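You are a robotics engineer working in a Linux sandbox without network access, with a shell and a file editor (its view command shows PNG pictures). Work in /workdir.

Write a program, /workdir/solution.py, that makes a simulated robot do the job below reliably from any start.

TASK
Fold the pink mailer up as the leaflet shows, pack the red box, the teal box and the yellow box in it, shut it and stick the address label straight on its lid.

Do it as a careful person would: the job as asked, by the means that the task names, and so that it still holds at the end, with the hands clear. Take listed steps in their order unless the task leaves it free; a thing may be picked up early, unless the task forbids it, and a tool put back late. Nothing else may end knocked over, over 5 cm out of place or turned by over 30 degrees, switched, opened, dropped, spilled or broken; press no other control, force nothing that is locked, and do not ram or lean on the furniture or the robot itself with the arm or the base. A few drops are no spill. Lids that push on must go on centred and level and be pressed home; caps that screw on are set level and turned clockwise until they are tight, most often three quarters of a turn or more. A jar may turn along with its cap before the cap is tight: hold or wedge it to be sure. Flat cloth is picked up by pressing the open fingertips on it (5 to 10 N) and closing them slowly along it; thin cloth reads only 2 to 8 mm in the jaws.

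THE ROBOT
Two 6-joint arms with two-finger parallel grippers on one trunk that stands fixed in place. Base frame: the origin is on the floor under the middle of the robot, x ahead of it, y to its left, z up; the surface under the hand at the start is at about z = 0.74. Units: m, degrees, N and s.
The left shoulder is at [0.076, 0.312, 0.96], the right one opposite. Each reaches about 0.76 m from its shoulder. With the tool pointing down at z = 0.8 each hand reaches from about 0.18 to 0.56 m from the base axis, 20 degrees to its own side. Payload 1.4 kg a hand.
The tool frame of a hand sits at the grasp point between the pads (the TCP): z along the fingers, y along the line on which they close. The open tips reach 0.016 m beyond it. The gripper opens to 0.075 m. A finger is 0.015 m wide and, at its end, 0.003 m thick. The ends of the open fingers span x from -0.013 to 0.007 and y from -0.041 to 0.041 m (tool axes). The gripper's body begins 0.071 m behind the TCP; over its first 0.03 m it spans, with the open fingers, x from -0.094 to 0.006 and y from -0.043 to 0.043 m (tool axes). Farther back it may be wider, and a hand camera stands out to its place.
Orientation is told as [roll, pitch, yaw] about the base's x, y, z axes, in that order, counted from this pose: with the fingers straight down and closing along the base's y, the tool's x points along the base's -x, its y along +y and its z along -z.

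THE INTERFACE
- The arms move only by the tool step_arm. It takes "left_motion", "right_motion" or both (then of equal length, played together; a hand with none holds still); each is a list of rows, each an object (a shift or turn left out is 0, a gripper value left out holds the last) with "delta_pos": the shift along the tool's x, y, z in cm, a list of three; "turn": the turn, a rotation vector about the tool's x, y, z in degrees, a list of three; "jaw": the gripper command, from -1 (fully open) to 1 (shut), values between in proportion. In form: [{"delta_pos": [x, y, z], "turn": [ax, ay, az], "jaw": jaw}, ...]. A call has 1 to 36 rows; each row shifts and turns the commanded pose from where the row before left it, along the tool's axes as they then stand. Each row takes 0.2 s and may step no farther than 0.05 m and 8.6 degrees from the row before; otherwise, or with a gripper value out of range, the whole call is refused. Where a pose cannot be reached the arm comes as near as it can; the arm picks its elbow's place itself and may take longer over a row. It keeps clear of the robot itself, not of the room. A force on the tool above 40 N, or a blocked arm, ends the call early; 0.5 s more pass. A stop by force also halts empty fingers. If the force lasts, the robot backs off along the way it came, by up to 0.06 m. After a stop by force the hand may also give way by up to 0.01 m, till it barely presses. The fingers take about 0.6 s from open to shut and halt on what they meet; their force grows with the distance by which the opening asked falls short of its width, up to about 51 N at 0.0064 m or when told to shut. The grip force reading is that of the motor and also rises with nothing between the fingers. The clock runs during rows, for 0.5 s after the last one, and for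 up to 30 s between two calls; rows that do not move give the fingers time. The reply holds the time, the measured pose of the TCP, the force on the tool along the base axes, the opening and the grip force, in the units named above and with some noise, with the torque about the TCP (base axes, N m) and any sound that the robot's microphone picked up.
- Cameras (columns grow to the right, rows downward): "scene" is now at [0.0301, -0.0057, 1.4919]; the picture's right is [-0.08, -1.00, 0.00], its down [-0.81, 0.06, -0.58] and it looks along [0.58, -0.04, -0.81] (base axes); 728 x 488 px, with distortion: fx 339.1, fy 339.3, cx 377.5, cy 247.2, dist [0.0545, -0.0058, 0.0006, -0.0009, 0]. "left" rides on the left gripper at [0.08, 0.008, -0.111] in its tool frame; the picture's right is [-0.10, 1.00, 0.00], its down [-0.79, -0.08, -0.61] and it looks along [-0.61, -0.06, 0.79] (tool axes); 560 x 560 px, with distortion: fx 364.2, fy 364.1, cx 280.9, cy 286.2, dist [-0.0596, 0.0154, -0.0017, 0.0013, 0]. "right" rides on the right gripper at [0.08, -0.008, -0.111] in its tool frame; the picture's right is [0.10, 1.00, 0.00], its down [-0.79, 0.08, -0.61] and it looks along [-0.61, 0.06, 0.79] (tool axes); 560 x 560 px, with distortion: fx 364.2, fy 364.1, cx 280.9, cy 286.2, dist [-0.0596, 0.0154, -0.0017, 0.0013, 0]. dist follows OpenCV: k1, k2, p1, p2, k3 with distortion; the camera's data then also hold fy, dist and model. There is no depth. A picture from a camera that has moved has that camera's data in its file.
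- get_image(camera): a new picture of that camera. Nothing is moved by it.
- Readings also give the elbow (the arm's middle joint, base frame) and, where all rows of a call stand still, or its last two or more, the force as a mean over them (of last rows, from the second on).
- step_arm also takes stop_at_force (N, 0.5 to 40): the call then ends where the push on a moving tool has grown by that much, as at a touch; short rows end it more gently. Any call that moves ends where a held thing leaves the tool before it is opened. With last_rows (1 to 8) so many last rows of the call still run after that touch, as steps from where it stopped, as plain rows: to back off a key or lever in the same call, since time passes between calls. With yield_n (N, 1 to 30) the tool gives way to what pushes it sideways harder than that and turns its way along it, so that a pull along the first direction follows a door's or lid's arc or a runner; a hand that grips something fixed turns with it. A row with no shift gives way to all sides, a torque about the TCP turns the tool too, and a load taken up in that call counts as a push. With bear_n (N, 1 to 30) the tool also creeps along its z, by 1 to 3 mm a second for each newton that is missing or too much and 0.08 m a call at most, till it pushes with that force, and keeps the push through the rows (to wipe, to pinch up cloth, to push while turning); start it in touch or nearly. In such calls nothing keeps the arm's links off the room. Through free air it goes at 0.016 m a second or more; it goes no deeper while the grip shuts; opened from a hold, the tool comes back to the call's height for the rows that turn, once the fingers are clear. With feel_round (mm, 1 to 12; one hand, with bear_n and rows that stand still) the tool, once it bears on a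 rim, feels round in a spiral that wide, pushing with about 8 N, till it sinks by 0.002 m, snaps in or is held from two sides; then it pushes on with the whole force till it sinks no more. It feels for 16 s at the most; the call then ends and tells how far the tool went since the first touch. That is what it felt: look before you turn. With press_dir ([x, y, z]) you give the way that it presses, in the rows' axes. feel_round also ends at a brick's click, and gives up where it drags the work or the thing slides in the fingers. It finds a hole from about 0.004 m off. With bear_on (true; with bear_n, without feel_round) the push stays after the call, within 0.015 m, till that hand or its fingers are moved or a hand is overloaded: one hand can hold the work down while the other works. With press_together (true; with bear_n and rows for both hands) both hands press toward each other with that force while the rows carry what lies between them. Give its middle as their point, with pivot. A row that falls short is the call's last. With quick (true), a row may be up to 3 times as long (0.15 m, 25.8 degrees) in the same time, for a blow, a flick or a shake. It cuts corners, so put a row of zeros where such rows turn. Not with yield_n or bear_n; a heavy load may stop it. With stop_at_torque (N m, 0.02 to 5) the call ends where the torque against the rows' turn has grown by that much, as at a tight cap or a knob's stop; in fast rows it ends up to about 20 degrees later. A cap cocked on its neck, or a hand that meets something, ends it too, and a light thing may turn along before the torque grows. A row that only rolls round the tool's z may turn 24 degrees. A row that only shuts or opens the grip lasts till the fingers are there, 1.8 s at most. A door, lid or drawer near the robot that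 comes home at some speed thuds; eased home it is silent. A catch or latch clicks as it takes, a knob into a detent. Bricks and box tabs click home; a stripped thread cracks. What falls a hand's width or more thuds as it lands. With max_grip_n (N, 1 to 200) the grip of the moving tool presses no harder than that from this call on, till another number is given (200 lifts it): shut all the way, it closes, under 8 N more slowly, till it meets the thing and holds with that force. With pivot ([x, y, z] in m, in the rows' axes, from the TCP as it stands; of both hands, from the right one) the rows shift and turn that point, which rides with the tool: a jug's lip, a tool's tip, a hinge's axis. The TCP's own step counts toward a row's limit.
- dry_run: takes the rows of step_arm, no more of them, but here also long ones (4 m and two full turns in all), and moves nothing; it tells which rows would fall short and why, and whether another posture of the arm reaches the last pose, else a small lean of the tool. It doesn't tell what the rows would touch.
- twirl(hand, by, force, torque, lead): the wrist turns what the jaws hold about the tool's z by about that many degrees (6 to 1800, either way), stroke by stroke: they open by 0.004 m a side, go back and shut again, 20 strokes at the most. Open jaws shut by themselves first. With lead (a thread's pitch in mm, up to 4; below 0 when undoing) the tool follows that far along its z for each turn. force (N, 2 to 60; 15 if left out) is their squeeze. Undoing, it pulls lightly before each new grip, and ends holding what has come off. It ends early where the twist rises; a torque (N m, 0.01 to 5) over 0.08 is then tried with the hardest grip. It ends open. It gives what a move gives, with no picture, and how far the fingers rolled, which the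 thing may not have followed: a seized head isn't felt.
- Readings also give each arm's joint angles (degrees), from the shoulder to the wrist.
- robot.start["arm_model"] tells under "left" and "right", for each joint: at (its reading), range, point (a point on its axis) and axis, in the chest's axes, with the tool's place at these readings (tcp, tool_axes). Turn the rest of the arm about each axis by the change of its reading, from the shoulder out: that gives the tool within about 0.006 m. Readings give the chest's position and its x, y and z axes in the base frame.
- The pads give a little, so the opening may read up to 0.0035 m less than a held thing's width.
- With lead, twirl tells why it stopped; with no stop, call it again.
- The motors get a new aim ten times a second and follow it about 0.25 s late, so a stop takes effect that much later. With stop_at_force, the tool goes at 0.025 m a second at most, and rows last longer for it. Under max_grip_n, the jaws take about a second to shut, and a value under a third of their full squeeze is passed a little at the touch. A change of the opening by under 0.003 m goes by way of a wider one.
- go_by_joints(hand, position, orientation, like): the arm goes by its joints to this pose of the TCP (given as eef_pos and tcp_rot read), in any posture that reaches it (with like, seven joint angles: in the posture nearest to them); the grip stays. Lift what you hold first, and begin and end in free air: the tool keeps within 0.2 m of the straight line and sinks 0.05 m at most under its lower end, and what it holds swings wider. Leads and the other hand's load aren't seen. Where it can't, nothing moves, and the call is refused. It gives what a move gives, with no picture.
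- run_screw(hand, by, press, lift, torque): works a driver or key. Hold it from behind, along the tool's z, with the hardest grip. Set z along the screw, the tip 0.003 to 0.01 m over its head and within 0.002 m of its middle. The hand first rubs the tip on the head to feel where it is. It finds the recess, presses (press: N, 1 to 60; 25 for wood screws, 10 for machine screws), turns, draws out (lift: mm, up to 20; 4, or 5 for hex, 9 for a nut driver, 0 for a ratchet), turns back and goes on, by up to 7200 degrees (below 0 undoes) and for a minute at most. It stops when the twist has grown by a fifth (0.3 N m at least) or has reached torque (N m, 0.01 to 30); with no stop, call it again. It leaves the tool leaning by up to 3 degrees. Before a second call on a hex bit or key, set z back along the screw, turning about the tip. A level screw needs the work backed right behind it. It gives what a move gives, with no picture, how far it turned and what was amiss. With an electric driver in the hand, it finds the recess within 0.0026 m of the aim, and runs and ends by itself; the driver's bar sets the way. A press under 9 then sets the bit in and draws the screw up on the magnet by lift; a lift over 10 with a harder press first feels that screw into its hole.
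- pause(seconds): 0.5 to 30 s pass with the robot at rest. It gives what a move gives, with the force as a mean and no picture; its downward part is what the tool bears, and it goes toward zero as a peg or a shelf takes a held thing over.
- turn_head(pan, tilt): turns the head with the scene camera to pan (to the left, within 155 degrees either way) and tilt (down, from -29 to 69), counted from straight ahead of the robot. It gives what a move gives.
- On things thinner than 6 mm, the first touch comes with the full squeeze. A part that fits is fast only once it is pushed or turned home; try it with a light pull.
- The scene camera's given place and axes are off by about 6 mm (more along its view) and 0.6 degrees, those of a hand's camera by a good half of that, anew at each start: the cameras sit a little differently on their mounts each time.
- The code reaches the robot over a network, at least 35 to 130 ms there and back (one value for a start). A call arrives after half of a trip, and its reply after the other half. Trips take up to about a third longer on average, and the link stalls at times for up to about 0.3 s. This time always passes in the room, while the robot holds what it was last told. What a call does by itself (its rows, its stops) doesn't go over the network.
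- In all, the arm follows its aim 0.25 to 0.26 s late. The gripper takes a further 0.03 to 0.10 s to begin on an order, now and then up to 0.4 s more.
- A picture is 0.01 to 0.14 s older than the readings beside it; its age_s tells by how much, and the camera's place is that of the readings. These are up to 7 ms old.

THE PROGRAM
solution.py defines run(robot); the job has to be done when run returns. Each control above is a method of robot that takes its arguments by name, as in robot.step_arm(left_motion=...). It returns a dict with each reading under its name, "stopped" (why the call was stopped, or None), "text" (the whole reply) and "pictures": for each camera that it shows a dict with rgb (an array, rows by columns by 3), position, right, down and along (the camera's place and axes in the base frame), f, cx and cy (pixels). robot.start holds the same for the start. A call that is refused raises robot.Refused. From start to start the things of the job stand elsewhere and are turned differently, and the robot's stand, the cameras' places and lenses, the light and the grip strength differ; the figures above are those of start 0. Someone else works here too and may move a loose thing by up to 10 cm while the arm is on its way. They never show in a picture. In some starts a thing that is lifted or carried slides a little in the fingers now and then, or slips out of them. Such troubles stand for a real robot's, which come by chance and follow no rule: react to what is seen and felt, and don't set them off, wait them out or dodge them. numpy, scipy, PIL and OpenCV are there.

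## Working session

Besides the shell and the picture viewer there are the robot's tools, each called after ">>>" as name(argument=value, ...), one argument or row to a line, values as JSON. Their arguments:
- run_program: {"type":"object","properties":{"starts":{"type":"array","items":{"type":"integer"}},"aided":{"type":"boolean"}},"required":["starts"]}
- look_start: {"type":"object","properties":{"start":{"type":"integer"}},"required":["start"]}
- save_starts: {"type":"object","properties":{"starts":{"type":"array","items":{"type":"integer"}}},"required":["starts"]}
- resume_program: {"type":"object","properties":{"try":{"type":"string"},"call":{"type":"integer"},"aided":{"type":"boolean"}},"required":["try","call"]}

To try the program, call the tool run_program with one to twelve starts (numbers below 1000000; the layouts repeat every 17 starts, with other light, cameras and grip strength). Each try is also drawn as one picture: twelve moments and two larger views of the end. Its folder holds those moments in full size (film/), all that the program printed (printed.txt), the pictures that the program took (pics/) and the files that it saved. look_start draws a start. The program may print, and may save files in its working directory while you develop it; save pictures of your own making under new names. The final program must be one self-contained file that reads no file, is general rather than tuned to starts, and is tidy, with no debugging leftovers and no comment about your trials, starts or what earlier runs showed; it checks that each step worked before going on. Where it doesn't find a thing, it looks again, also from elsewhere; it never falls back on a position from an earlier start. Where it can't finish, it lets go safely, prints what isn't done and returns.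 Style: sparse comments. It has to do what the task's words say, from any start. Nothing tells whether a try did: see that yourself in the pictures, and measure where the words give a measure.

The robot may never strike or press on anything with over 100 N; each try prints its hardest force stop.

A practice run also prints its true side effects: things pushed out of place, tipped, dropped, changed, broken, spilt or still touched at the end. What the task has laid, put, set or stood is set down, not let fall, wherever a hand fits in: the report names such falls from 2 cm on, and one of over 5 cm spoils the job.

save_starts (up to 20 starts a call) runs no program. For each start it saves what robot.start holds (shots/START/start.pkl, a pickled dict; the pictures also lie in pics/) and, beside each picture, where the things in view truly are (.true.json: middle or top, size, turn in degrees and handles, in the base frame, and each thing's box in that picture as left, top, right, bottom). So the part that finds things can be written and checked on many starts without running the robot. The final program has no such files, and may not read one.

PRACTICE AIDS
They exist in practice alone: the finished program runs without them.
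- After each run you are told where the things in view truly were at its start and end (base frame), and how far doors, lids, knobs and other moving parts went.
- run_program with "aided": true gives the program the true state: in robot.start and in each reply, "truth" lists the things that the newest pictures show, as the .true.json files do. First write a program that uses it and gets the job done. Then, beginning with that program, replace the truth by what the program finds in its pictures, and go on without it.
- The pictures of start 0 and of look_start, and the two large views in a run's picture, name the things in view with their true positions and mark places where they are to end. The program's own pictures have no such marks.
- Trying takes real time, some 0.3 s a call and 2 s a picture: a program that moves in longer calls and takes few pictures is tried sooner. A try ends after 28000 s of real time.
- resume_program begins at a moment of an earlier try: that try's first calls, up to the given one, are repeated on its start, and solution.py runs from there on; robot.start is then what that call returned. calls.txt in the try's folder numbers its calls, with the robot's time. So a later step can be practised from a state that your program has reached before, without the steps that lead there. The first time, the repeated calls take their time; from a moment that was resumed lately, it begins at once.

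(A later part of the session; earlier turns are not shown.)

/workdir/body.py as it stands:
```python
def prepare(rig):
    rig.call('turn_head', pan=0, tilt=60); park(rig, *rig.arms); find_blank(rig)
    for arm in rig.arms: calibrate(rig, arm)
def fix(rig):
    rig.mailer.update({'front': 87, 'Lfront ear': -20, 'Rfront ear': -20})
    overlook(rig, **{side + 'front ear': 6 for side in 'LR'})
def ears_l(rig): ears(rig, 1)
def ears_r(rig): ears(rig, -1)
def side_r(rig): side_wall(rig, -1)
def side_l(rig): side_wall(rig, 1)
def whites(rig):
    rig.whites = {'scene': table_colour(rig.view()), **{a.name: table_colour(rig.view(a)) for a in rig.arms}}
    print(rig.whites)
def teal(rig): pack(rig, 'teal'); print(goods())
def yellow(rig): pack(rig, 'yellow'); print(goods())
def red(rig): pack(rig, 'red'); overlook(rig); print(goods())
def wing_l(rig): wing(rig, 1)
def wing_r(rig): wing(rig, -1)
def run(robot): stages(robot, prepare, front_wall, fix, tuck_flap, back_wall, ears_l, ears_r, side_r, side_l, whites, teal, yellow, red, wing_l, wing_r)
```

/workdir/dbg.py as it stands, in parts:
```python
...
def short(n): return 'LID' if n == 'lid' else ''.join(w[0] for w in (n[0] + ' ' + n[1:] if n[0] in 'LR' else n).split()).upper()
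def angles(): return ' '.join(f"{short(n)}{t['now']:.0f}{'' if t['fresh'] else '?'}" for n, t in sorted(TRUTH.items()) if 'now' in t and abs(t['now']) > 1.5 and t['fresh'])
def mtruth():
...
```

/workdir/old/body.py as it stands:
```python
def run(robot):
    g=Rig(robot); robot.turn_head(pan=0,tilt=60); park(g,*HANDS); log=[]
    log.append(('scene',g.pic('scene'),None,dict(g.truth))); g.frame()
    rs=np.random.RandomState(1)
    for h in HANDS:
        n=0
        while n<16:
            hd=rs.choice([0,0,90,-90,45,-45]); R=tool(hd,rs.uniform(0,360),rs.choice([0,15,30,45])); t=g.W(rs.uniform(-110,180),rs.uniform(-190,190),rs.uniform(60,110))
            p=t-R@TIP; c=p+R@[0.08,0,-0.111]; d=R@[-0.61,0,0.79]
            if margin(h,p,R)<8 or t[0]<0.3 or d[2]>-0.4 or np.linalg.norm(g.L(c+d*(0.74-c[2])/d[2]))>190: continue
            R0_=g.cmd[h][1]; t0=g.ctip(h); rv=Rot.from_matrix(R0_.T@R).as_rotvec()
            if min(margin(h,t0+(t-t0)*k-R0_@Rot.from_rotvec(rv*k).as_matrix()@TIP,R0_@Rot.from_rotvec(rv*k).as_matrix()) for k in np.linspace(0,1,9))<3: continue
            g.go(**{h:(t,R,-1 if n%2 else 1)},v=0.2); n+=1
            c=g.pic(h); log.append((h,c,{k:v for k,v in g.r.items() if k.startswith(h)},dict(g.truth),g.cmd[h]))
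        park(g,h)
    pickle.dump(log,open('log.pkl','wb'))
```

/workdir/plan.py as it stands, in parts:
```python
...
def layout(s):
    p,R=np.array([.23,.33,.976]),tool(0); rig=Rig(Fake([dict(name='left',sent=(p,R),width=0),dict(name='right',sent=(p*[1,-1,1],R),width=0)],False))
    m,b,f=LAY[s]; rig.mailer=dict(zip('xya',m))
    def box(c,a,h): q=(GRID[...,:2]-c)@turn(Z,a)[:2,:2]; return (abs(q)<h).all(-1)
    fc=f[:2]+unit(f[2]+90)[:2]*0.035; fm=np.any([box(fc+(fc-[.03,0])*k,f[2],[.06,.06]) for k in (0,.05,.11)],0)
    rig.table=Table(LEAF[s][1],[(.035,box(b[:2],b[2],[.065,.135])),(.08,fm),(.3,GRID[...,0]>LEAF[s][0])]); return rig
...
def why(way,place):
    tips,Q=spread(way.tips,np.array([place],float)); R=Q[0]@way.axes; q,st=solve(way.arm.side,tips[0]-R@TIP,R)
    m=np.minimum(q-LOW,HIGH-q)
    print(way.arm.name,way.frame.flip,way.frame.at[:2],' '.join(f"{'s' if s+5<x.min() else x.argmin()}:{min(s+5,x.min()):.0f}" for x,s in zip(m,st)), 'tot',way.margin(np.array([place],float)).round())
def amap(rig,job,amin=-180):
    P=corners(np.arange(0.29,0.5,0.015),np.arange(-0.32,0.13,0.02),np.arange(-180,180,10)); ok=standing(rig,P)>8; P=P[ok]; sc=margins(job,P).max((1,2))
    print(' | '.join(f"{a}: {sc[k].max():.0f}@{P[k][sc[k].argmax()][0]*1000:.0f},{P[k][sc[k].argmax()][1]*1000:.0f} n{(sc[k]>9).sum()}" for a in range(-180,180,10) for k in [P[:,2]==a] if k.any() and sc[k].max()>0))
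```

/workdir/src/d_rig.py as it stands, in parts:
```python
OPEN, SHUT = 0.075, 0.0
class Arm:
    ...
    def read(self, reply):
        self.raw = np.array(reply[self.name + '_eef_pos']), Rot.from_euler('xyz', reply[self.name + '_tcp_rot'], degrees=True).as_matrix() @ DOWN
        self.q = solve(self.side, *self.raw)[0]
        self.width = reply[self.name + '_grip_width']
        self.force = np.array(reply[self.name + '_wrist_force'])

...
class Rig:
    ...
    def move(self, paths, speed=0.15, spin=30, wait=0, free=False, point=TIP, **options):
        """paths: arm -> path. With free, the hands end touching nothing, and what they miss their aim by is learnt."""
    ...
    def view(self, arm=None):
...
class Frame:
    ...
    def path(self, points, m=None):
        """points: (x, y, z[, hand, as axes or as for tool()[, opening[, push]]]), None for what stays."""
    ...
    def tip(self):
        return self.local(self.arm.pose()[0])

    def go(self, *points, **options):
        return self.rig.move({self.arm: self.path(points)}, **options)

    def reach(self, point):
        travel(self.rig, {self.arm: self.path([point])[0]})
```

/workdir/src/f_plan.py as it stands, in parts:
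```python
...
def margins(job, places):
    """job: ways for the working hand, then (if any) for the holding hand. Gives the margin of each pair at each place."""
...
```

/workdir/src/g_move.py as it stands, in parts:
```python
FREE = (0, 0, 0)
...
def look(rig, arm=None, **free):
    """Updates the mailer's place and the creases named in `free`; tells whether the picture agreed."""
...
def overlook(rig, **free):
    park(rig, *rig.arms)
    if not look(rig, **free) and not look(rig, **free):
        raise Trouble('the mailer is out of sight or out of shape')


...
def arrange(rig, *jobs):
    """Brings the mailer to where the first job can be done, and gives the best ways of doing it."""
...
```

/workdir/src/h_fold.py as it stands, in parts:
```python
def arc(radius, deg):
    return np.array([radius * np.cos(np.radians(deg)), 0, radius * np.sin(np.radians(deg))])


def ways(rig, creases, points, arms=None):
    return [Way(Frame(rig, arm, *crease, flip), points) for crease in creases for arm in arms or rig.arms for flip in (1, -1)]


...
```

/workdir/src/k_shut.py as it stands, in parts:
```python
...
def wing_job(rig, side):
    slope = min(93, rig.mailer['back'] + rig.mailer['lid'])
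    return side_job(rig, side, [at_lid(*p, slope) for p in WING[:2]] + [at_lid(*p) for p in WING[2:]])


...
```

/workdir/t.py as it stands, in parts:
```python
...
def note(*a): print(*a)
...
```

```bash
cd /workdir && cat >> src/k_shut.py <<'E'


def about_hinge(radius, deg, hand=None):
    return (54 - arc(radius, deg)[0], 0, 64 + arc(radius, deg)[2], hand)


LOWER = [(85, 0, 250, (90, 0, 0, 30), SHUT), (80, 0, 212)] + [about_hinge(149, deg, (90, 0, 0, 25)) for deg in (85, 70, 55, 40, 25)]
TUCK = [(about_hinge(radius, deg, (90, lean, 0, 20)), push) for radius, deg, lean, push in (
    (150, 8, -5, (0, 0, -0.5)), (149, -3, -10, (0.3, 0, -0.7)), (142, -9, -15, (0.8, 0, -0.8)), (130, -11, -18, (1.5, 0, -0.5)),
    (118, -2, -18, (2, 0, 0)), (111, 6, -18, (2, 0, 0)), (104, 11, -18, (2, 0, 0)))]
STOP = [(85, 0, 120, (-90, 0, 0, 35), SHUT), (75, 0, 40), (63, 0, 40)]


def shut_job(rig):
    return [ways(rig, [(0, 0, 0)], LOWER + [p for p, _ in TUCK]), ways(rig, [(0, 0, 0)], STOP)]


def shut(rig):
    work, hold = arrange(rig, shut_job(rig))
    m, stop = work.frame, hold.frame
    m.reach(LOWER[0])
    look(rig, m.arm)
    m.go(LOWER[1], speed=0.08, free=True)
    for p in LOWER[2:]:
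        m.go(p, speed=0.08, tag='lower')
    rig.mailer.update(lid=148 - rig.mailer['back'], flap=20)
    stop.reach(STOP[0])
    look(rig, stop.arm, lid=5, flap=5)
    stop.go(STOP[1], speed=0.08, free=True)
    stop.go(STOP[2], speed=0.04, tag='stop')
    for p, push in TUCK:
        rig.move({m.arm: m.path([(*p, None, push)]), stop.arm: stop.path([(*STOP[2], None, None, (-max(0, push[0] - 0.5), 0, 0))])}, speed=0.06, tag='tuck')
        note('      stop', stop.tip())
    rig.view()
    m.go((*about_hinge(104, 2), None, (2, 0, -0.5)), speed=0.04, tag='enter')
    rig.move({m.arm: m.path([(-75, 0, 72, None, None, FREE), (-75, 0, 140)]), stop.arm: stop.path([(*STOP[1], None, None, FREE)])}, speed=0.06, tag='off')
    m.go((-35, 0, 140, (90, 0, 0, 20)), (-35, 0, 100), tag='above')
    m.go((-35, 0, 80), speed=0.05, tag='press')
    m.go((-35, 0, 64, None, None, (0, 0, -3)), speed=0.05, tag='press')
    m.go((-35, 0, 64, None, None, (0, 0, -7)), speed=0.05, tag='press')
    m.go((-35, 0, 66, None, None, FREE), (-35, 0, 140), speed=0.05, tag='off')
    stop.go(STOP[0])
    rig.mailer.update(lid=180 - rig.mailer['back'], flap=90)
    overlook(rig, lid=6)
E
sed -i 's/wing_l, wing_r)/wing_l, wing_r, shut)/' body.py
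python3 - <<'E'
exec(open('/workdir/plan.py').read())
rig=layout(11); rig.mailer.update(x=.311,y=-.02,a=0,front=90,back=90,lid=0,Lwing=90,Rwing=90,**{n+p:90 for n in 'LR' for p in ('outer','top','inner','back ear','front ear')})
job=shut_job(rig)
for w in job[0]+job[1]: why(w,(.311,-.02,0))
print(margins(job,np.array([[.311,-.02,0]])).round())
amap(rig,job); amap(rig,wing_job(rig,1))
E
```

```text
left 1 [0. 0.] s:-73 s:-53 3:-36 5:-29 5:-33 5:-36 5:-39 5:-42 5:-46 5:-48 5:-49 5:-47 5:-46 5:-45 tot [-73.]
left -1 [0. 0.] 3:19 3:29 3:28 3:34 3:40 3:48 3:57 2:55 2:49 2:47 2:46 2:49 2:51 2:52 tot [0.]
right 1 [0. 0.] 3:20 3:30 3:29 3:34 3:40 3:48 2:51 2:46 2:40 2:37 2:37 2:39 2:42 2:43 tot [0.]
right -1 [0. 0.] s:-46 3:-37 5:-22 5:-26 5:-30 5:-33 5:-36 5:-40 5:-44 5:-46 5:-46 5:-45 5:-43 5:-42 tot [-46.]
left 1 [0. 0.] 3:54 4:61 4:61 tot [48.]
left -1 [0. 0.] s:-37 5:-27 5:-28 tot [-37.]
right 1 [0. 0.] 3:-31 5:-25 5:-26 tot [-31.]
right -1 [0. 0.] 3:54 4:59 4:60 tot [54.]
[[[-99. -99. -73. -73.]
  [-99. -99. -31.   0.]
  [  0. -37. -99. -99.]
  [-46. -46. -99. -99.]]]
-180: 7@305,-220 n0 | -170: 7@305,-100 n0 | -160: 7@320,-140 n0 | -150: 7@320,-140 n0 | -140: 7@335,-80 n0 | -130: 7@335,0 n0 | -120: 7@335,80 n0 | -30: 7@365,0 n0 | -20: 7@350,-60 n0 | -10: 7@350,-100 n0 | 0: 7@350,-140 n0 | 10: 7@350,-60 n0 | 20: 7@350,-80 n0 | 30: 7@365,-100 n0 | 110: 1@335,-140 n0 | 120: 7@335,-180 n0 | 130: 7@335,-220 n0 | 140: 7@335,-240 n0 | 150: 7@320,-260 n0 | 160: 7@320,-260 n0 | 170: 7@305,-260 n0
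-180: 37@395,80 n108 | -170: 34@335,80 n83 | -160: 21@320,80 n30 | -150: 4@365,100 n0 | -20: 22@320,-160 n15 | -10: 37@365,-200 n112 | 0: 41@380,-200 n220 | 10: 43@350,-120 n256 | 20: 40@365,-100 n232 | 30: 36@395,-100 n217 | 40: 30@425,-100 n173 | 50: 26@425,-120 n110 | 60: 17@440,-140 n30 | 70: 6@470,-200 n0 | 150: 13@440,100 n2 | 160: 20@425,100 n28 | 170: 28@410,100 n78
```

```bash
cd /workdir && sed -i 's/(90, 0, 0, 30), SHUT), (80, 0, 212)\] + \[about_hinge(149, deg, (90, 0, 0, 25))/(90, 0, 0, 32), SHUT), (80, 0, 212)] + [about_hinge(149, deg, (90, 0, 0, 30))/; s/(-90, 0, 0, 35), SHUT), (75/(-90, 0, 0, 40), SHUT), (75/' src/k_shut.py && python3 - <<'E'
exec(open('/workdir/plan.py').read())
rig=layout(11); rig.mailer.update(x=.311,y=-.02,a=0,front=90,back=90,lid=0,Lwing=90,Rwing=90,**{n+p:90 for n in 'LR' for p in ('outer','top','inner','back ear','front ear')})
amap(rig,shut_job(rig))
E
./mk 070
```

```text
-180: 18@320,-160 n101 | -170: 18@320,-80 n78 | -160: 18@320,-120 n66 | -150: 18@320,-80 n85 | -140: 18@335,0 n63 | -130: 18@335,80 n19 | -120: 6@335,100 n0 | -30: 11@365,0 n9 | -20: 18@380,0 n16 | -10: 18@365,-80 n27 | 0: 16@350,-40 n31 | 10: 18@365,-20 n26 | 20: 18@380,-40 n16 | 30: 11@365,-100 n11 | 120: 11@335,-140 n1 | 130: 18@335,-180 n38 | 140: 18@335,-180 n101 | 150: 18@320,-200 n137 | 160: 18@320,-220 n122 | 170: 18@320,-200 n124
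070_start11 {'prepare': 45, 'fix': 82, 'tuck_flap': 99, 'back_wall': 138, 'ears_l': 162, 'ears_r': 178, 'side_r': 214, 'whites': 246, 'teal': 265, 'yellow': 283, 'red': 299, 'wing_l': 326, 'wing_r': 343}
05:11:09
```

>>> resume_program(
  try="070_start11",
  call=343,
  aided=true,
)

```text
start 11: the program ran to its end; ended at 612 s after 38 calls; force stops 0; side effects: none; picture: runs/071_start11/film.png
truly, at the start (base frame, m): pink mailer middle [0.423, 0.003, 0.741], turned -123.0 degrees; red box middle [0.363, 0.278, 0.759], turned 95.0 degrees; pink mailer inside top [0.426, 0.001, 0.742], turned -123.0 degrees; teal box middle [0.447, 0.285, 0.76], turned 95.0 degrees; yellow box middle [0.532, 0.292, 0.759], turned 95.0 degrees; address label middle [0.436, -0.399, 0.815], turned -88.0 degrees; pink mailer right front ear middle [0.289, -0.045, 0.741], turned to -0.0 degrees (shut 90.0, open 0.0); pink mailer right wall top middle [0.337, -0.127, 0.741], turned to 0.0 degrees (shut 90.0, open 0.0); pink mailer right outer wall middle [0.356, -0.099, 0.741], turned to -0.0 degrees (shut 90.0, open 0.0); pink mailer right inner wall middle [0.319, -0.154, 0.741], turned to 0.0 degrees (shut 90.0, open 0.0); pink mailer front wall middle [0.351, 0.051, 0.741], turned to 0.0 degrees (shut 90.0, open 0.0); pink mailer right back ear middle [0.432, -0.139, 0.741], turned to 0.0 degrees (shut 90.0, open 0.0); pink mailer back wall middle [0.496, -0.045, 0.741], turned to -0.0 degrees (shut 90.0, open 0.0); pink mailer left front ear middle [0.414, 0.144, 0.741], turned to -0.0 degrees (shut 90.0, open 0.0); pink mailer right lid wing middle [0.51, -0.181, 0.741], turned to 0.0 degrees (shut 90.0, open 0.0); pink mailer left outer wall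 middle [0.49, 0.105, 0.741], turned to -0.0 degrees (shut 90.0, open 0.0)
truly, at the end (base frame, m): pink mailer middle [0.345, -0.022, 0.741], turned -83.0 degrees; red box middle [0.32, -0.023, 0.751], turned 97.0 degrees; address label middle [0.436, -0.399, 0.815], turned -88.0 degrees; purple gift board middle [0.447, 0.285, 0.745], turned 95.0 degrees; pink mailer left lid wing middle [0.331, 0.058, 0.816], turned to 91.5 degrees (shut 90.0, open 0.0); pink mailer left wall top middle [0.334, 0.066, 0.803], turned to 89.1 degrees (shut 90.0, open 0.0); pink mailer left outer wall middle [0.333, 0.068, 0.772], turned to 89.6 degrees (shut 90.0, open 0.0); pink mailer left inner wall middle [0.334, 0.063, 0.773], turned to 90.2 degrees (shut 90.0, open 0.0); label feeder middle [0.479, -0.398, 0.777], turned -88.0 degrees; pink mailer tuck flap middle [0.285, -0.03, 0.874], turned to 17.1 degrees (shut 90.0, open 0.0); pink mailer lid middle [0.356, -0.021, 0.834], turned to 54.8 degrees (shut 90.0, open 0.0); pink mailer front wall middle [0.29, -0.029, 0.772], turned to 91.1 degrees (shut 90.0, open 0.0); pink mailer back wall middle [0.4, -0.015, 0.772], turned to 90.2 degrees (shut 90.0, open 0.0); yellow polishing cloth middle [0.59, 0.477, 0.757], its own corners [[0.492, 0.499, 0.741], [0.532, 0.48, 0.742], [0.667, 0.432, 0.741], [0.653, 0.562, 0.741]], 27% lying open; pink mailer right lid wing middle [0.352, -0.104, 0.816], turned to 90.9 degrees (shut 90.0, open 0.0); pink mailer right wall top middle [0.356, -0.111, 0.803], turned to 91.7 degrees (shut 90.0, open 0.0)
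truly, parts that move: pink mailer right front ear turns from 90 (shut) to 0 (open) degrees: -0 at the start, -0 to 89.5 on the way, 89.5 at the end; pink mailer right wall top turns from 90 (shut) to 0 (open) degrees: 0 at the start, 0 to 91.7 on the way, 91.7 at the end; pink mailer right outer wall turns from 90 (shut) to 0 (open) degrees: -0 at the start, -0 to 89.6 on the way, 89.6 at the end; pink mailer right inner wall turns from 90 (shut) to 0 (open) degrees: 0 at the start, 0 to 87.6 on the way, 87.6 at the end; pink mailer front wall turns from 90 (shut) to 0 (open) degrees: 0 at the start, 0 to 91.1 on the way, 91.1 at the end; pink mailer right back ear turns from 90 (shut) to 0 (open) degrees: 0 at the start, 0 to 89.5 on the way, 89.5 at the end; pink mailer back wall turns from 90 (shut) to 0 (open) degrees: -0 at the start, -0 to 90.2 on the way, 90.2 at the end; pink mailer left front ear turns from 90 (shut) to 0 (open) degrees: -0 at the start, -0 to 89.5 on the way, 89.5 at the end
 0] | M347,-24,9/2 BW90 FW90 LIW90 LLW92 LWT89 LID31 RIW88 RLW91 RWT92 TF6
lower    l c [-60 0 160] d [3 -1 5] w 0 F [2 -1 0] | M347,-24,9 FW90 LIW90 LLW92 LWT89 LID47 RFE90 RIW88 RLW91 RWT92 TF6
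lower    l c [-81 0 127] d [2 -1 6] w 0 F [0 2 1] | M347,-24,9 FW90 LIW90 LLW92 LWT89 LID61 RFE90 RIW88 RLW91 RWT92 TF6
   look 89 [-1.1 -0.5 1.4] B89 LID61 F10 109 0.81
stop     r c [63 0 40] d [2 -1 0] w 0 F [1 -1 0] | M346,-24,9 BW90 FW90 LIW90 LLW92 LID61 RIW88 RLW91 ROW90 RWT92 TF6
tuck     l c [-95 0 85] d [-1 2 2] w 0 F [-1 0 0] | M346,-24,9 BW90 FW90 LIW90 LLW92 LID80 RIW88 RLW91 ROW90 RWT92 TF5
      stop [65 1 40.3]
tuck     l c [-95 0 56] d [-3 0 2] w 0 F [0 -1 2] | M346,-25,9 BW90 FW90 LLW92 LID89 RFE90 RIW88 RLW91 ROW90 RWT92 TF11
      stop [64.9 1 40.4]
tuck     l c [-86 0 42] d [-6 0 5] w 0 F [-1 1 5] | M346,-25,9 BW90 FW90 LLW92 LID88 RFE90 RIW88 RLW91 ROW90 RWT92 TF31
      stop [64 1.5 40]
tuck     l c [-74 0 39] d [-11 0 2] w 0 F [-3 -1 2] | M347,-24,9 BW90 FW91 LLW92 LID88 RFE90 RIW88 RLW91 ROW90 RWT92 TF45
      stop [64.3 1.4 39.9]
tuck     l c [-64 0 60] d [-6 1 1] w 0 F [-1 -1 -1] | M348,-23,8 BW90 FW91 LLW92 LID88 RFE90 RIW88 RLW91 ROW90 RWT92 TF24
      stop [65.1 1.2 39.9]
tuck     l c [-56 0 76] d [0 -4 4] w 0 F [-1 0 0] | M348,-23,8 BW90 FW91 LLW92 LID82 RFE90 RIW88 RLW91 ROW90 RWT92 TF21
      stop [65.1 1.2 39.9]
tuck     l c [-48 0 84] d [4 -4 5] w 0 F [-2 0 0] | M348,-23,8 BW90 FW91 LLW92 LID77 RFE90 RIW88 RLW91 ROW90 RWT92 TF20
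      stop [65 1.2 39.9]
enter    l c [-50 0 68] d [5 -4 7] w 0 F [1 -1 2] | M348,-23,8 BW90 FW91 LOW90 LID84 RFE90 RIW88 RLW91 ROW90 RWT92 TF20
off      l c [-75 0 140] d [0 1 3] w 0 F [-1 0 -1] | M342,-23,7 BW90 FW91 LOW90 LID53 RFE90 RIW88 RLW91 ROW90 RWT92 TF19
above    l c [-35 0 100] d [-3 -2 3] w 0 F [0 0 1] | M345,-23,7 BW90 FW91 LOW90 LID67 RFE90 RIW88 RLW91 ROW90 RWT92 TF19
press    l c [-35 0 80] d [-3 -2 3] w 0 F [0 0 2] | M345,-23,7 BW90 FW91 LOW90 LID78 RFE90 RIW88 RLW91 ROW90 RWT92 TF19
press    l c [-35 0 64] d [-5 0 1] w 0 F [0 1 6] | M345,-23,7 BW90 FW91 LOW90 LID89 RFE90 RIW88 RLW91 ROW90 RWT92 TF16
press    l c [-35 0 64] d [-5 1 1] w 0 F [0 0 10] | M345,-23,7 BW90 FW91 LOW90 LID89 RFE90 RIW88 RLW91 ROW90 RWT92 TF15
off      l c [-35 0 140] d [-3 -1 0] w 0 F [-1 0 -1] | M345,-23,7 BW90 FW91 LOW90 LID55 RFE90 RIW88 RLW91 ROW90 RWT92 TF15
   look 91 [-3.6 6.3 -2.1] B90 LID88 F86 478 0.89
== shut: call 387 t 611.8 view 91 M345,-22,7 BW90 FW91 LIW90 LLW92 LOW90 LWT89 LID55 RLW91 RWT92 TF17
```

View /workdir/runs/071_start11/film.png

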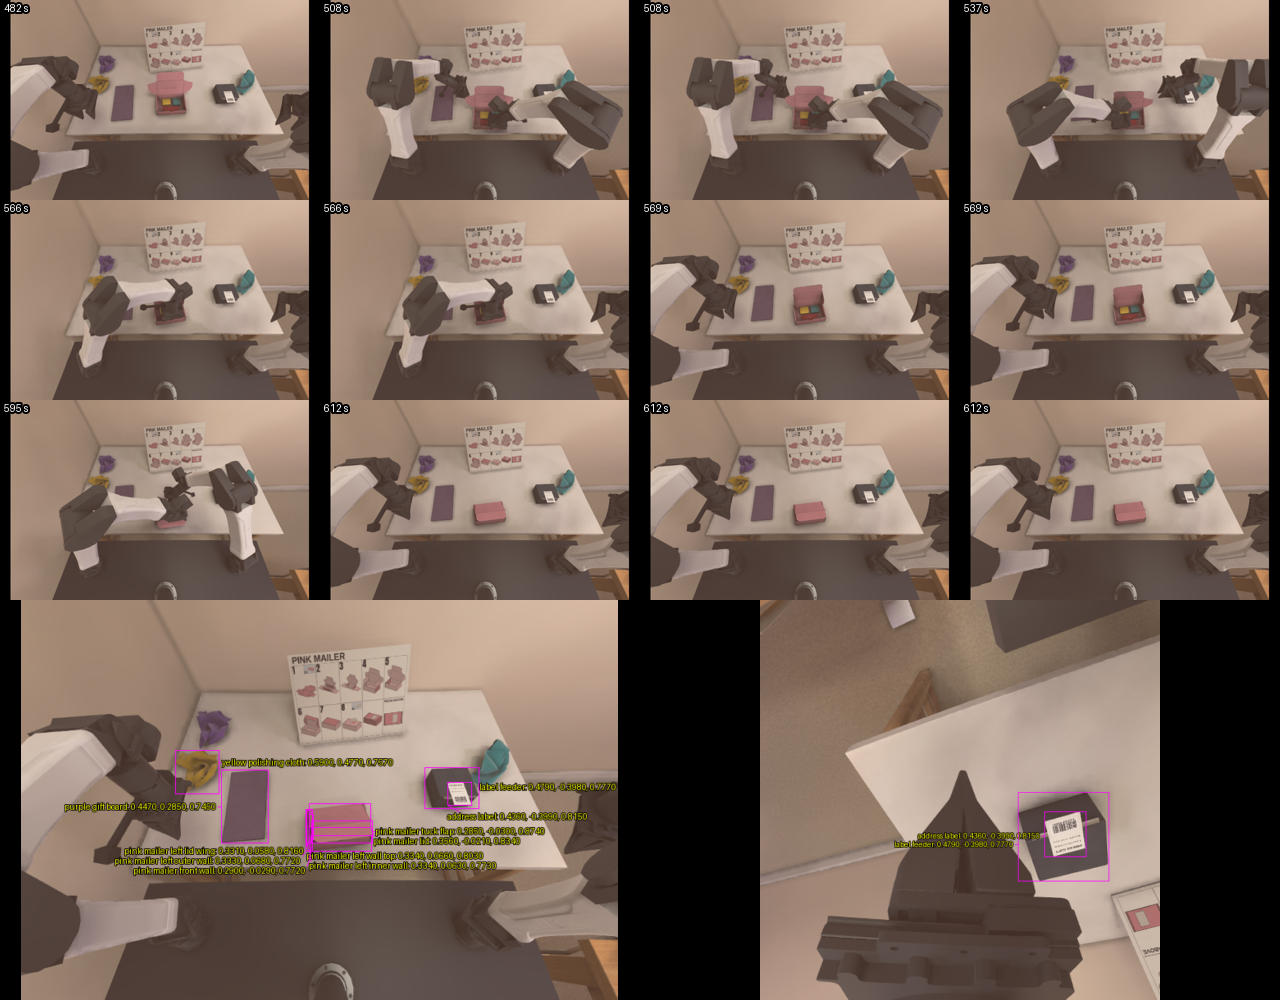

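```bash
cd /workdir && head -14 runs/071_start11/printed.txt
```

```text
resumed after wing_r
goal [350 -20 10] 0 14 12
carry left [-58 45 0] -1 (0, 0, 100, (90, 0, 0), 0.05) 25
   look 86 [-0.6 -0.8 0.9] B92 LID-2 F-1 96 0.63
led      l c [-24 35 34] d [-1 -3 -2] w 1.3 F [-1 1 0] | M347,-24,9/1 BW90 FW90 LFE90 LIW90 LLW92 LOW90 LWT89 RFE90 RIW88
   look 87 [-2.6 -2.1 -1] B91 LID-3 F-1 470 0.93
   ways (np.int64(1), np.int64(3)) 11.2
!! room left -1 None
   look 88 [1.8 -4.4 -0.5] B91 LID-2 F-0 139 0.84
lower    l c [41 0 212] d [0 0 -2] w 0 F [2 -2 1] | M347,-24,9 BW90 FW90 LIW90 LLW92 LWT89 LID6 RIW88 RLW91 RWT92
lower    l c [3 0 204] d [2 -1 3] w 0 F [1 -1 2] | M347,-24,9/2 BW90 FW90 LIW90 LLW92 LWT89 LID16 RIW88 RLW91 RWT92 TF4
lower    l c [-31 0 186] d [3 -1 3] w 0 F [2 -1 0] | M347,-24,9/2 BW90 FW90 LIW90 LLW92 LWT89 LID31 RIW88 RLW91 RWT92 TF6
lower    l c [-60 0 160] d [3 -1 5] w 0 F [2 -1 0] | M347,-24,9 FW90 LIW90 LLW92 LWT89 LID47 RFE90 RIW88 RLW91 RWT92 TF6
lower    l c [-81 0 127] d [2 -1 6] w 0 F [0 2 1] | M347,-24,9 FW90 LIW90 LLW92 LWT89 LID61 RFE90 RIW88 RLW91 RWT92 TF6
```

```bash
cd /workdir && python3 - <<'E'
p='/workdir/src/k_shut.py'; s=open(p).read()
a=s.index("TUCK = "); b=s.index("STOP = ")
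s=s[:a]+'''TUCK = [((x, 0, z, (90, lean, 0, 20)), (ahead, 0, -down)) for x, z, lean, ahead, down in (
    (-95, 85, -5, 0, 0.5), (-94, 50, -10, 0.5, 2), (-82, 33, -15, 2.5, 2.5), (-70, 26, -15, 4, 1.5), (-61, 24, -15, 5, 0),
    (-61, 38, -15, 5, -0.5), (-62, 52, -15, 5, -0.5), (-59, 65, -15, 5, -0.5), (-55, 77, -15, 5, 0), (-48, 81, -15, 5, 0))]
'''+s[b:]
s=s.replace("(-max(0, push[0] - 0.5), 0, 0)","(-max(0, push[0] - 1.5), 0, 0)").replace("m.go((*about_hinge(104, 2), None, (2, 0, -0.5)), speed=0.04, tag='enter')","m.go((-50, 0, 68, None, None, (5, 0, -0.5)), speed=0.04, tag='enter')")
s=s.replace("""    for p in LOWER[2:]:
        m.go(p, speed=0.08, tag='lower')
""","""    m.go(*LOWER[2:], speed=0.08, tag='lower')
""").replace("    rig.view()\n","")
open(p,'w').write(s)
E
./mk 070
```

```text
070_start11 {'prepare': 45, 'fix': 82, 'tuck_flap': 99, 'back_wall': 138, 'ears_l': 162, 'ears_r': 178, 'side_r': 214, 'whites': 246, 'teal': 265, 'yellow': 283, 'red': 299, 'wing_l': 326, 'wing_r': 343}
05:17:19
```

>>> resume_program(
  try="070_start11",
  call=343,
  aided=true,
)

```text
start 11: the program ran to its end; ended at 611 s after 36 calls; force stops 0; side effects: none; picture: runs/072_start11/film.png
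truly, at the start (base frame, m): pink mailer middle [0.423, 0.003, 0.741], turned -123.0 degrees; red box middle [0.363, 0.278, 0.759], turned 95.0 degrees; pink mailer inside top [0.426, 0.001, 0.742], turned -123.0 degrees; teal box middle [0.447, 0.285, 0.76], turned 95.0 degrees; yellow box middle [0.532, 0.292, 0.759], turned 95.0 degrees; address label middle [0.436, -0.399, 0.815], turned -88.0 degrees; pink mailer right front ear middle [0.289, -0.045, 0.741], turned to -0.0 degrees (shut 90.0, open 0.0); pink mailer right wall top middle [0.337, -0.127, 0.741], turned to 0.0 degrees (shut 90.0, open 0.0); pink mailer right outer wall middle [0.356, -0.099, 0.741], turned to -0.0 degrees (shut 90.0, open 0.0); pink mailer right inner wall middle [0.319, -0.154, 0.741], turned to 0.0 degrees (shut 90.0, open 0.0); pink mailer front wall middle [0.351, 0.051, 0.741], turned to 0.0 degrees (shut 90.0, open 0.0); pink mailer right back ear middle [0.432, -0.139, 0.741], turned to 0.0 degrees (shut 90.0, open 0.0); pink mailer back wall middle [0.496, -0.045, 0.741], turned to -0.0 degrees (shut 90.0, open 0.0); pink mailer left front ear middle [0.414, 0.144, 0.741], turned to -0.0 degrees (shut 90.0, open 0.0); pink mailer right lid wing middle [0.51, -0.181, 0.741], turned to 0.0 degrees (shut 90.0, open 0.0); pink mailer left outer wall middle [0.49, 0.105, 0.741], turned to -0.0 degrees (shut 90.0, open 0.0)
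truly, at the end (base frame, m): pink mailer middle [0.304, -0.026, 0.741], turned -95.0 degrees; red box middle [0.279, -0.021, 0.751], turned 85.0 degrees; address label middle [0.436, -0.399, 0.815], turned -88.0 degrees; purple gift board middle [0.447, 0.285, 0.745], turned 95.0 degrees; pink mailer left wall top middle [0.312, 0.062, 0.803], turned to 89.1 degrees (shut 90.0, open 0.0); pink mailer left outer wall middle [0.313, 0.065, 0.772], turned to 89.6 degrees (shut 90.0, open 0.0); label feeder middle [0.479, -0.398, 0.777], turned -88.0 degrees; pink mailer tuck flap middle [0.241, -0.02, 0.865], turned to 34.1 degrees (shut 90.0, open 0.0); pink mailer lid middle [0.314, -0.027, 0.834], turned to 54.2 degrees (shut 90.0, open 0.0); pink mailer front wall middle [0.249, -0.021, 0.772], turned to 91.2 degrees (shut 90.0, open 0.0); pink mailer right wall top middle [0.296, -0.114, 0.803], turned to 91.7 degrees (shut 90.0, open 0.0); pink mailer right lid wing middle [0.292, -0.107, 0.816], turned to 90.9 degrees (shut 90.0, open 0.0); pink mailer right outer wall middle [0.296, -0.117, 0.772], turned to 89.6 degrees (shut 90.0, open 0.0); pink mailer right front ear middle [0.266, -0.111, 0.77], turned to 89.5 degrees (shut 90.0, open 0.0); pink mailer right inner wall middle [0.297, -0.111, 0.772], turned to 87.6 degrees (shut 90.0, open 0.0); pink mailer back wall middle [0.36, -0.031, 0.772], turned to 91.2 degrees (shut 90.0, open 0.0)
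truly, parts that move: pink mailer right front ear turns from 90 (shut) to 0 (open) degrees: -0 at the start, -0 to 89.5 on the way, 89.5 at the end; pink mailer right wall top turns from 90 (shut) to 0 (open) degrees: 0 at the start, 0 to 91.7 on the way, 91.7 at the end; pink mailer right outer wall turns from 90 (shut) to 0 (open) degrees: -0 at the start, -0 to 89.6 on the way, 89.6 at the end; pink mailer right inner wall turns from 90 (shut) to 0 (open) degrees: 0 at the start, 0 to 87.6 on the way, 87.6 at the end; pink mailer front wall turns from 90 (shut) to 0 (open) degrees: 0 at the start, 0 to 91.3 on the way, 91.2 at the end; pink mailer right back ear turns from 90 (shut) to 0 (open) degrees: 0 at the start, 0 to 89.5 on the way, 89.5 at the end; pink mailer back wall turns from 90 (shut) to 0 (open) degrees: -0 at the start, -0 to 91.3 on the way, 91.2 at the end; pink mailer left front ear turns from 90 (shut) to 0 (open) degrees: -0 at the start, -0 to 89.5 on the way, 89.5 at the end
WT92 TF6
tuck     l c [-95 0 85] d [-1 -1 1] w 0 F [1 0 2] | M347,-24,9 BW90 FW90 LIW90 LLW92 LID80 RIW88 RLW91 ROW90 RWT92 TF5
      stop [64.4 -0.1 38.6]
tuck     l c [-94 0 50] d [-3 0 4] w 0 F [1 0 3] | M347,-24,9 BW90 FW90 LLW92 LID89 RFE90 RIW88 RLW91 ROW90 RWT92 TF18
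      stop [64.3 -0.2 38.6]
tuck     l c [-82 0 33] d [-2 0 4] w 0 F [-1 0 3] | M347,-24,9 BW91 FW91 LLW92 LID88 RFE90 RIW88 RLW91 ROW90 RWT92 TF51
      stop [63.3 0.2 38.9]
tuck     l c [-70 0 26] d [-3 -1 5] w 0 F [-5 2 5] | M347,-24,9 BW91 FW91 LLW92 LID87 RFE90 RIW88 RLW91 ROW90 RWT92 TF70
      stop [61.8 0.2 39]
tuck     l c [-61 0 24] d [-6 0 7] w 0 F [-5 1 2] | M353,-24,8/1 BW91 FW91 LLW92 LID86 RFE90 RIW88 RLW91 ROW90 RWT92 TF71
      stop [65.7 1.8 39.4]
tuck     l c [-61 0 38] d [-2 -2 4] w 0 F [-3 0 -1] | M354,-23,7/1 BW91 FW91 LLW92 LID87 RFE90 RIW88 RLW91 ROW90 RWT92 TF69
      stop [65.9 1.7 39.6]
tuck     l c [-62 0 52] d [4 -9 9] w 0 F [-4 0 0] | M354,-23,7 BW91 FW91 LLW92 LID86 RFE90 RIW88 RLW91 ROW90 RWT92 TF53
      stop [65.7 1.7 39.5]
tuck     l c [-59 0 65] d [8 -5 8] w 0 F [-3 0 0] | M354,-22,6 BW91 FW91 LLW92 LID84 RFE90 RIW88 RLW91 ROW90 RWT92 TF37
      stop [65.2 1.2 39.4]
tuck     l c [-55 0 77] d [19 -6 11] w 0 F [-1 -1 0] | M343,-21,1 BW91 FW91 LLW92 LID73 RFE90 RIW88 RLW91 ROW90 RWT92 TF36
      stop [53.8 2.6 37.7]
tuck     l c [-48 0 81] d [22 -5 12] w 0 F [-1 0 0] | M343,-21,1 BW91 FW91 LLW92 LID68 RFE90 RIW88 RLW91 ROW90 RWT92 TF36
      stop [53.7 2.7 37.7]
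enter    l c [-50 0 68] d [23 -6 14] w 0 F [0 1 2] | M343,-21,1 BW91 FW91 LLW92 LID75 RFE90 RIW88 RLW91 ROW90 RWT92 TF36
off      l c [-75 0 140] d [1 2 2] w 0 F [0 0 -1] | M305,-26,-5 BW91 FW91 LIW90 LLW92 LOW90 LWT89 LID53 RLW91 RWT92 TF36
above    l c [-35 0 100] d [-2 -1 1] w 0 F [0 0 0] | M305,-26,-5 BW91 FW91 LLW92 LWT89 LID53 RIW88 RLW91 ROW90 RWT92 TF36
press    l c [-35 0 80] d [-2 -1 3] w 0 F [-1 1 0] | M305,-26,-5 BW91 FW91 LLW92 LWT89 LID67 RIW88 RLW91 ROW90 RWT92 TF36
press    l c [-35 0 64] d [-5 1 0] w 0 F [0 1 5] | M305,-26,-5 BW91 FW91 LLW92 LWT89 LID88 RIW88 RLW91 ROW90 RWT92 TF34
press    l c [-35 0 64] d [-6 1 0] w 0 F [0 1 8] | M305,-26,-5 BW91 FW91 LLW92 LWT89 LID88 RIW88 RLW91 ROW90 RWT92 TF34
off      l c [-35 0 140] d [-3 0 -1] w 0 F [-1 1 -1] | M304,-26,-5 BW91 FW91 LIW90 LLW92 LOW90 LWT89 LID54 RLW91 RWT92 TF34
   look 90 [-48.6 2.6 -14.4] B87 LID91 F90 356 0.81
== shut: call 385 t 611.1 view 90 M304,-26,-5 BW91 FW91 LOW90 LWT89 LID54 RFE90 RIW88 RLW91 ROW90 RWT92 TF34
```

```bash
cd /workdir && python3 - <<'E'
p='/workdir/src/k_shut.py'; s=open(p).read()
a=s.index("def about_hinge")
s=s[:a]+'''def on_flap(lid, flap, lean=0, ahead=0, down=0):
    """A fingertip on the outside of the flap, with the lid so many degrees open."""
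    x, _, z = arc(109.3, lid) + arc(44, lid - flap)
    return 52.5 - x, 0, 63.5 + z, (90, lean, 0, np.interp(lid, (20, 60), (20, 30))), SHUT, (ahead, 0, -down)


LOWER = [(85, 0, 250, (90, 0, 0, 32), SHUT), (80, 0, 212)] + [on_flap(lid, 6) for lid in (87, 72, 57, 42, 27)]
CREASE = [on_flap(8, 6, -5), on_flap(2, 20, -10, 0.5, 2), on_flap(2, 48, -15, 2.5, 2.5), on_flap(3, 72, -15, 4, 1.5)]
AWAY = [on_flap(3, 50, -15), (-125, 0, 45), (-125, 0, 150), on_flap(45, 35)]
TUCK = [on_flap(*p) for p in ((20, 40, -5, 0.5, 0.7), (12, 50, -10, 1.4, 0.8), (11, 62, -15, 2.4, 0.6), (14, 75, -15, 3.3, 0.4),
                              (20, 88, -15, 3.8, 0.3), (27, 99, -15, 4, 0.4), (32, 107, -15, 4, 0.5))]
STOP = [(85, 0, 120, (-90, 0, 0, 40), SHUT), (75, 0, 40), (63, 0, 40)]


def shut_job(rig):
    return [ways(rig, [(0, 0, 0)], LOWER + CREASE + TUCK), ways(rig, [(0, 0, 0)], STOP)]


def shut(rig):
    work, hold = arrange(rig, shut_job(rig))
    m, stop = work.frame, hold.frame

    def backed(points, **options):
        rig.move({m.arm: m.path(points), stop.arm: stop.path([(*STOP[2], None, None, (-max(0, p[5][0] - 1), 0, 0)) for p in points])}, speed=0.06, **options)
        note('      stop', stop.tip())
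    m.reach(LOWER[0])
    look(rig, m.arm)
    m.go(LOWER[1], speed=0.08, free=True)
    m.go(*LOWER[2:], speed=0.08, tag='lower')
    rig.mailer.update(lid=150 - rig.mailer['back'], flap=6)
    stop.reach(STOP[0])
    look(rig, stop.arm, lid=5, flap=5)
    stop.go(STOP[1], speed=0.08, free=True)
    stop.go(STOP[2], speed=0.04)
    for p in CREASE + AWAY[:1]:
        backed([p])
    m.go(*AWAY[1:], free=True, tag='away')
    for p in TUCK:
        backed([p], tag='tuck')
    backed([on_flap(23, 105, -15, 4, 1)], tag='enter')
    backed([(-72, 0, 70, None, None, FREE)], tag='off')
    rig.move({m.arm: m.path([(-75, 0, 140)]), stop.arm: stop.path([STOP[1]])}, speed=0.06, tag='off')
    m.go((-35, 0, 140, (90, 0, 0, 20)), (-35, 0, 100), tag='above')
    m.go((-35, 0, 64, None, None, (0, 0, -3)), speed=0.05, tag='press')
    m.go((-35, 0, 64, None, None, (0, 0, -7)), speed=0.05, tag='press')
    m.go((-35, 0, 66, None, None, FREE), (-35, 0, 140), speed=0.05, tag='off')
    stop.go(STOP[0])
    rig.mailer.update(lid=180 - rig.mailer['back'], flap=90)
    overlook(rig, lid=6)
'''
open(p,'w').write(s)
p='/workdir/dbg.py'; s=open(p).read()
s=s.replace("if 'now' in t and abs(t['now']) > 1.5 and t['fresh'])","if 'now' in t and abs(t['now']) > 1.5 and t['fresh'] and (short(n) in ('LID', 'TF', 'BW') or abs(t['now'] - 90) > 2.6))")
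open(p,'w').write(s)
E
./mk 070
```

```text
070_start11 {'prepare': 45, 'fix': 82, 'tuck_flap': 99, 'back_wall': 138, 'ears_l': 162, 'ears_r': 178, 'side_r': 214, 'whites': 246, 'teal': 265, 'yellow': 283, 'red': 299, 'wing_l': 326, 'wing_r': 343}
05:23:29
```

>>> resume_program(
  try="070_start11",
  call=343,
  aided=true,
)

```text
start 11: the program ran to its end; ended at 617 s after 39 calls; force stops 0; side effects: none; picture: runs/073_start11/film.png
truly, at the start (base frame, m): pink mailer middle [0.423, 0.003, 0.741], turned -123.0 degrees; red box middle [0.363, 0.278, 0.759], turned 95.0 degrees; pink mailer inside top [0.426, 0.001, 0.742], turned -123.0 degrees; teal box middle [0.447, 0.285, 0.76], turned 95.0 degrees; yellow box middle [0.532, 0.292, 0.759], turned 95.0 degrees; address label middle [0.436, -0.399, 0.815], turned -88.0 degrees; pink mailer right front ear middle [0.289, -0.045, 0.741], turned to -0.0 degrees (shut 90.0, open 0.0); pink mailer right wall top middle [0.337, -0.127, 0.741], turned to 0.0 degrees (shut 90.0, open 0.0); pink mailer right outer wall middle [0.356, -0.099, 0.741], turned to -0.0 degrees (shut 90.0, open 0.0); pink mailer right inner wall middle [0.319, -0.154, 0.741], turned to 0.0 degrees (shut 90.0, open 0.0); pink mailer front wall middle [0.351, 0.051, 0.741], turned to 0.0 degrees (shut 90.0, open 0.0); pink mailer right back ear middle [0.432, -0.139, 0.741], turned to 0.0 degrees (shut 90.0, open 0.0); pink mailer back wall middle [0.496, -0.045, 0.741], turned to -0.0 degrees (shut 90.0, open 0.0); pink mailer left front ear middle [0.414, 0.144, 0.741], turned to -0.0 degrees (shut 90.0, open 0.0); pink mailer right lid wing middle [0.51, -0.181, 0.741], turned to 0.0 degrees (shut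 90.0, open 0.0); pink mailer left outer wall middle [0.49, 0.105, 0.741], turned to -0.0 degrees (shut 90.0, open 0.0)
truly, at the end (base frame, m): pink mailer middle [0.329, -0.027, 0.741], turned -82.0 degrees; red box middle [0.304, -0.028, 0.751], turned 98.0 degrees; address label middle [0.436, -0.399, 0.815], turned -88.0 degrees; purple gift board middle [0.447, 0.285, 0.745], turned 95.0 degrees; pink mailer left lid wing middle [0.313, 0.054, 0.816], turned to 91.5 degrees (shut 90.0, open 0.0); pink mailer left wall top middle [0.317, 0.061, 0.803], turned to 89.1 degrees (shut 90.0, open 0.0); pink mailer left outer wall middle [0.317, 0.063, 0.772], turned to 89.6 degrees (shut 90.0, open 0.0); pink mailer left inner wall middle [0.317, 0.058, 0.773], turned to 90.2 degrees (shut 90.0, open 0.0); label feeder middle [0.479, -0.398, 0.777], turned -88.0 degrees; pink mailer tuck flap middle [0.266, -0.035, 0.867], turned to 29.8 degrees (shut 90.0, open 0.0); pink mailer lid middle [0.338, -0.025, 0.834], turned to 54.2 degrees (shut 90.0, open 0.0); pink mailer front wall middle [0.274, -0.034, 0.772], turned to 91.2 degrees (shut 90.0, open 0.0); pink mailer right lid wing middle [0.335, -0.109, 0.816], turned to 90.9 degrees (shut 90.0, open 0.0); pink mailer right wall top middle [0.341, -0.115, 0.803], turned to 91.7 degrees (shut 90.0, open 0.0); pink mailer right front ear middle [0.31, -0.119, 0.77], turned to 89.5 degrees (shut 90.0, open 0.0); pink mailer back wall middle [0.384, -0.019, 0.772], turned to 91.2 degrees (shut 90.0, open 0.0)
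truly, parts that move: pink mailer right front ear turns from 90 (shut) to 0 (open) degrees: -0 at the start, -0 to 89.5 on the way, 89.5 at the end; pink mailer right wall top turns from 90 (shut) to 0 (open) degrees: 0 at the start, 0 to 91.7 on the way, 91.7 at the end; pink mailer right outer wall turns from 90 (shut) to 0 (open) degrees: -0 at the start, -0 to 89.6 on the way, 89.6 at the end; pink mailer right inner wall turns from 90 (shut) to 0 (open) degrees: 0 at the start, 0 to 87.6 on the way, 87.6 at the end; pink mailer front wall turns from 90 (shut) to 0 (open) degrees: 0 at the start, 0 to 91.3 on the way, 91.2 at the end; pink mailer right back ear turns from 90 (shut) to 0 (open) degrees: 0 at the start, 0 to 89.5 on the way, 89.5 at the end; pink mailer back wall turns from 90 (shut) to 0 (open) degrees: -0 at the start, -0 to 91.3 on the way, 91.2 at the end; pink mailer left front ear turns from 90 (shut) to 0 (open) degrees: -0 at the start, -0 to 89.5 on the way, 89.5 at the end
resumed after wing_r
goal [350 -20 10] 0 14 12
carry left [-58 45 0] -1 (0, 0, 100, (90, 0, 0), 0.05) 25
   look 86 [-0.5 -1.1 1] B92 LID-1 F-0 96 0.64
led      l c [-24 35 34] d [0 -4 -2] w 1.3 F [-2 1 1] | M349,-26,9 BW90
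   look 87 [-1.3 -4.3 -0.9] B90 LID-2 F-0 472 0.91
   ways (np.int64(1), np.int64(3)) 11.2
!! room left -1 None
   look 88 [0.4 -5.3 -0.7] B90 LID-1 F-1 151 0.88
lower    l c [-86 0 129] d [2 -2 4] w 0 F [1 -1 1] | M348,-26,9/4 LID60 TF6
   look 89 [-4.6 11.5 1.3] B91 LID61 F3 94 0.75
      stop [65 -0.8 38.8]
      stop [64.9 -0.9 38.8]
      stop [63.3 -0.3 39]
      stop [61.1 0.2 38.8]
      stop [63.3 0.2 38.9]
away     l c [-69 1 149] d [0 0 0] w 0 F [0 0 0] | M344,-26,7 BW91 LID52 TF33
tuck     l c [-92 0 86] d [0 0 3] w 0 F [0 0 1] | M344,-26,7 BW91 LID70 TF33
      stop [63.2 0 39.1]
tuck     l c [-89 0 59] d [-2 0 2] w 0 F [-1 0 1] | M345,-26,7 BW91 LID80 TF39
      stop [62.7 -0.5 39]
tuck     l c [-82 0 50] d [0 0 4] w 0 F [-1 1 1] | M345,-26,7 BW91 LID84 TF44
      stop [62.4 -0.4 39.1]
tuck     l c [-75 0 51] d [0 2 2] w 0 F [-2 1 0] | M345,-26,6 BW91 LID85 TF47
      stop [61.8 -0.2 39.5]
tuck     l c [-67 0 60] d [1 0 2] w 0 F [-4 -1 1] | M345,-25,6 BW91 LID86 TF45
      stop [61.7 -0.2 39.4]
tuck     l c [-58 0 71] d [4 -1 5] w 0 F [-1 0 0] | M345,-25,6 BW91 LID83 TF33
      stop [61.5 0.1 39.3]
tuck     l c [-52 0 79] d [13 -1 6] w 0 F [-1 -1 0] | M345,-26,6 BW91 LID77 TF33
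      stop [60.8 0.1 39.4]
enter    l c [-54 0 63] d [16 -2 8] w 0 F [-1 1 0] | M344,-26,5 BW91 LID85 TF33
      stop [60.1 0.4 39.2]
off      l c [-72 0 70] d [2 -2 5] w 0 F [1 -2 0] | M329,-27,8 BW91 LID83 TF32
      stop [62.2 0.7 40.1]
off      l c [-75 0 140] d [1 0 2] w 0 F [0 0 -1] | M329,-27,8 BW91 LID53 TF32
above    l c [-35 0 100] d [-3 -2 3] w 0 F [0 -1 1] | M329,-27,8 BW91 LID62 TF32
press    l c [-35 0 64] d [-5 1 0] w 0 F [-1 1 5] | M329,-27,8 BW91 LID88 TF30
press    l c [-35 0 64] d [-6 1 0] w 0 F [1 0 9] | M329,-27,8 BW91 LID88 TF30
off      l c [-35 0 140] d [-2 -1 -1] w 0 F [0 0 -1] | M329,-27,8 BW91 LID54 TF30
   look 90 [-15.4 -7 -1.6] B91 LID86 F88 458 0.89
== shut: call 388 t 616.7 view 90 M329,-27,8 BW91 LID54 TF30
```

```bash
cd /workdir && python3 - <<'E'
p='/workdir/src/k_shut.py'; s=open(p).read()
a=s.index("CREASE = "); b=s.index("STOP = ")
s=s[:a]+'''CREASE = [on_flap(8, 6, -5), on_flap(2, 20, -10, 0.5, 2), on_flap(2, 48, -15, 2.5, 2.5), on_flap(3, 64, -15, 3.5, 2), on_flap(3, 45, -15)]
EDGE = [(x, 0, z, (90, lean, 0, 20), SHUT, (ahead, 0, -ahead / 4)) for x, z, lean, ahead in (
    (-125, 45, -5, 0), (-125, 112, 10, 0), (-98, 108, 10, 1), (-85, 95, 8, 2.5), (-71, 81, 4, 3.2), (-57, 68, 0, 3.5), (-100, 100, 0, 0))]
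TUCK = [on_flap(*p) for p in ((35, 57, 0, 0.2, 0.3), (20, 62, -5, 0.8, 0.7), (14, 72, -12, 1.8, 0.7), (18, 86, -15, 3, 0.5), (27, 99, -15, 3.6, 0.4), (32, 107, -15, 4, 0.5))]
'''+s[b:]
s=s.replace("""    for p in CREASE + AWAY[:1]:
        backed([p])
    m.go(*AWAY[1:], free=True, tag='away')
""","""    backed(CREASE)
    m.go(*EDGE[:2], free=True, tag='away')
    for p in EDGE[2:]:
        backed([p], tag='edge')
    m.go((-108, 0, 110), (-100, 0, 150), on_flap(48, 55), free=True, tag='away')
""").replace("LOWER + CREASE + TUCK","LOWER + CREASE + EDGE + TUCK").replace("        note('      stop', stop.tip())\n","")
open(p,'w').write(s)
E
./mk 070
```

```text
070_start11 {'prepare': 45, 'fix': 82, 'tuck_flap': 99, 'back_wall': 138, 'ears_l': 162, 'ears_r': 178, 'side_r': 214, 'whites': 246, 'teal': 265, 'yellow': 283, 'red': 299, 'wing_l': 326, 'wing_r': 343}
05:27:39
```

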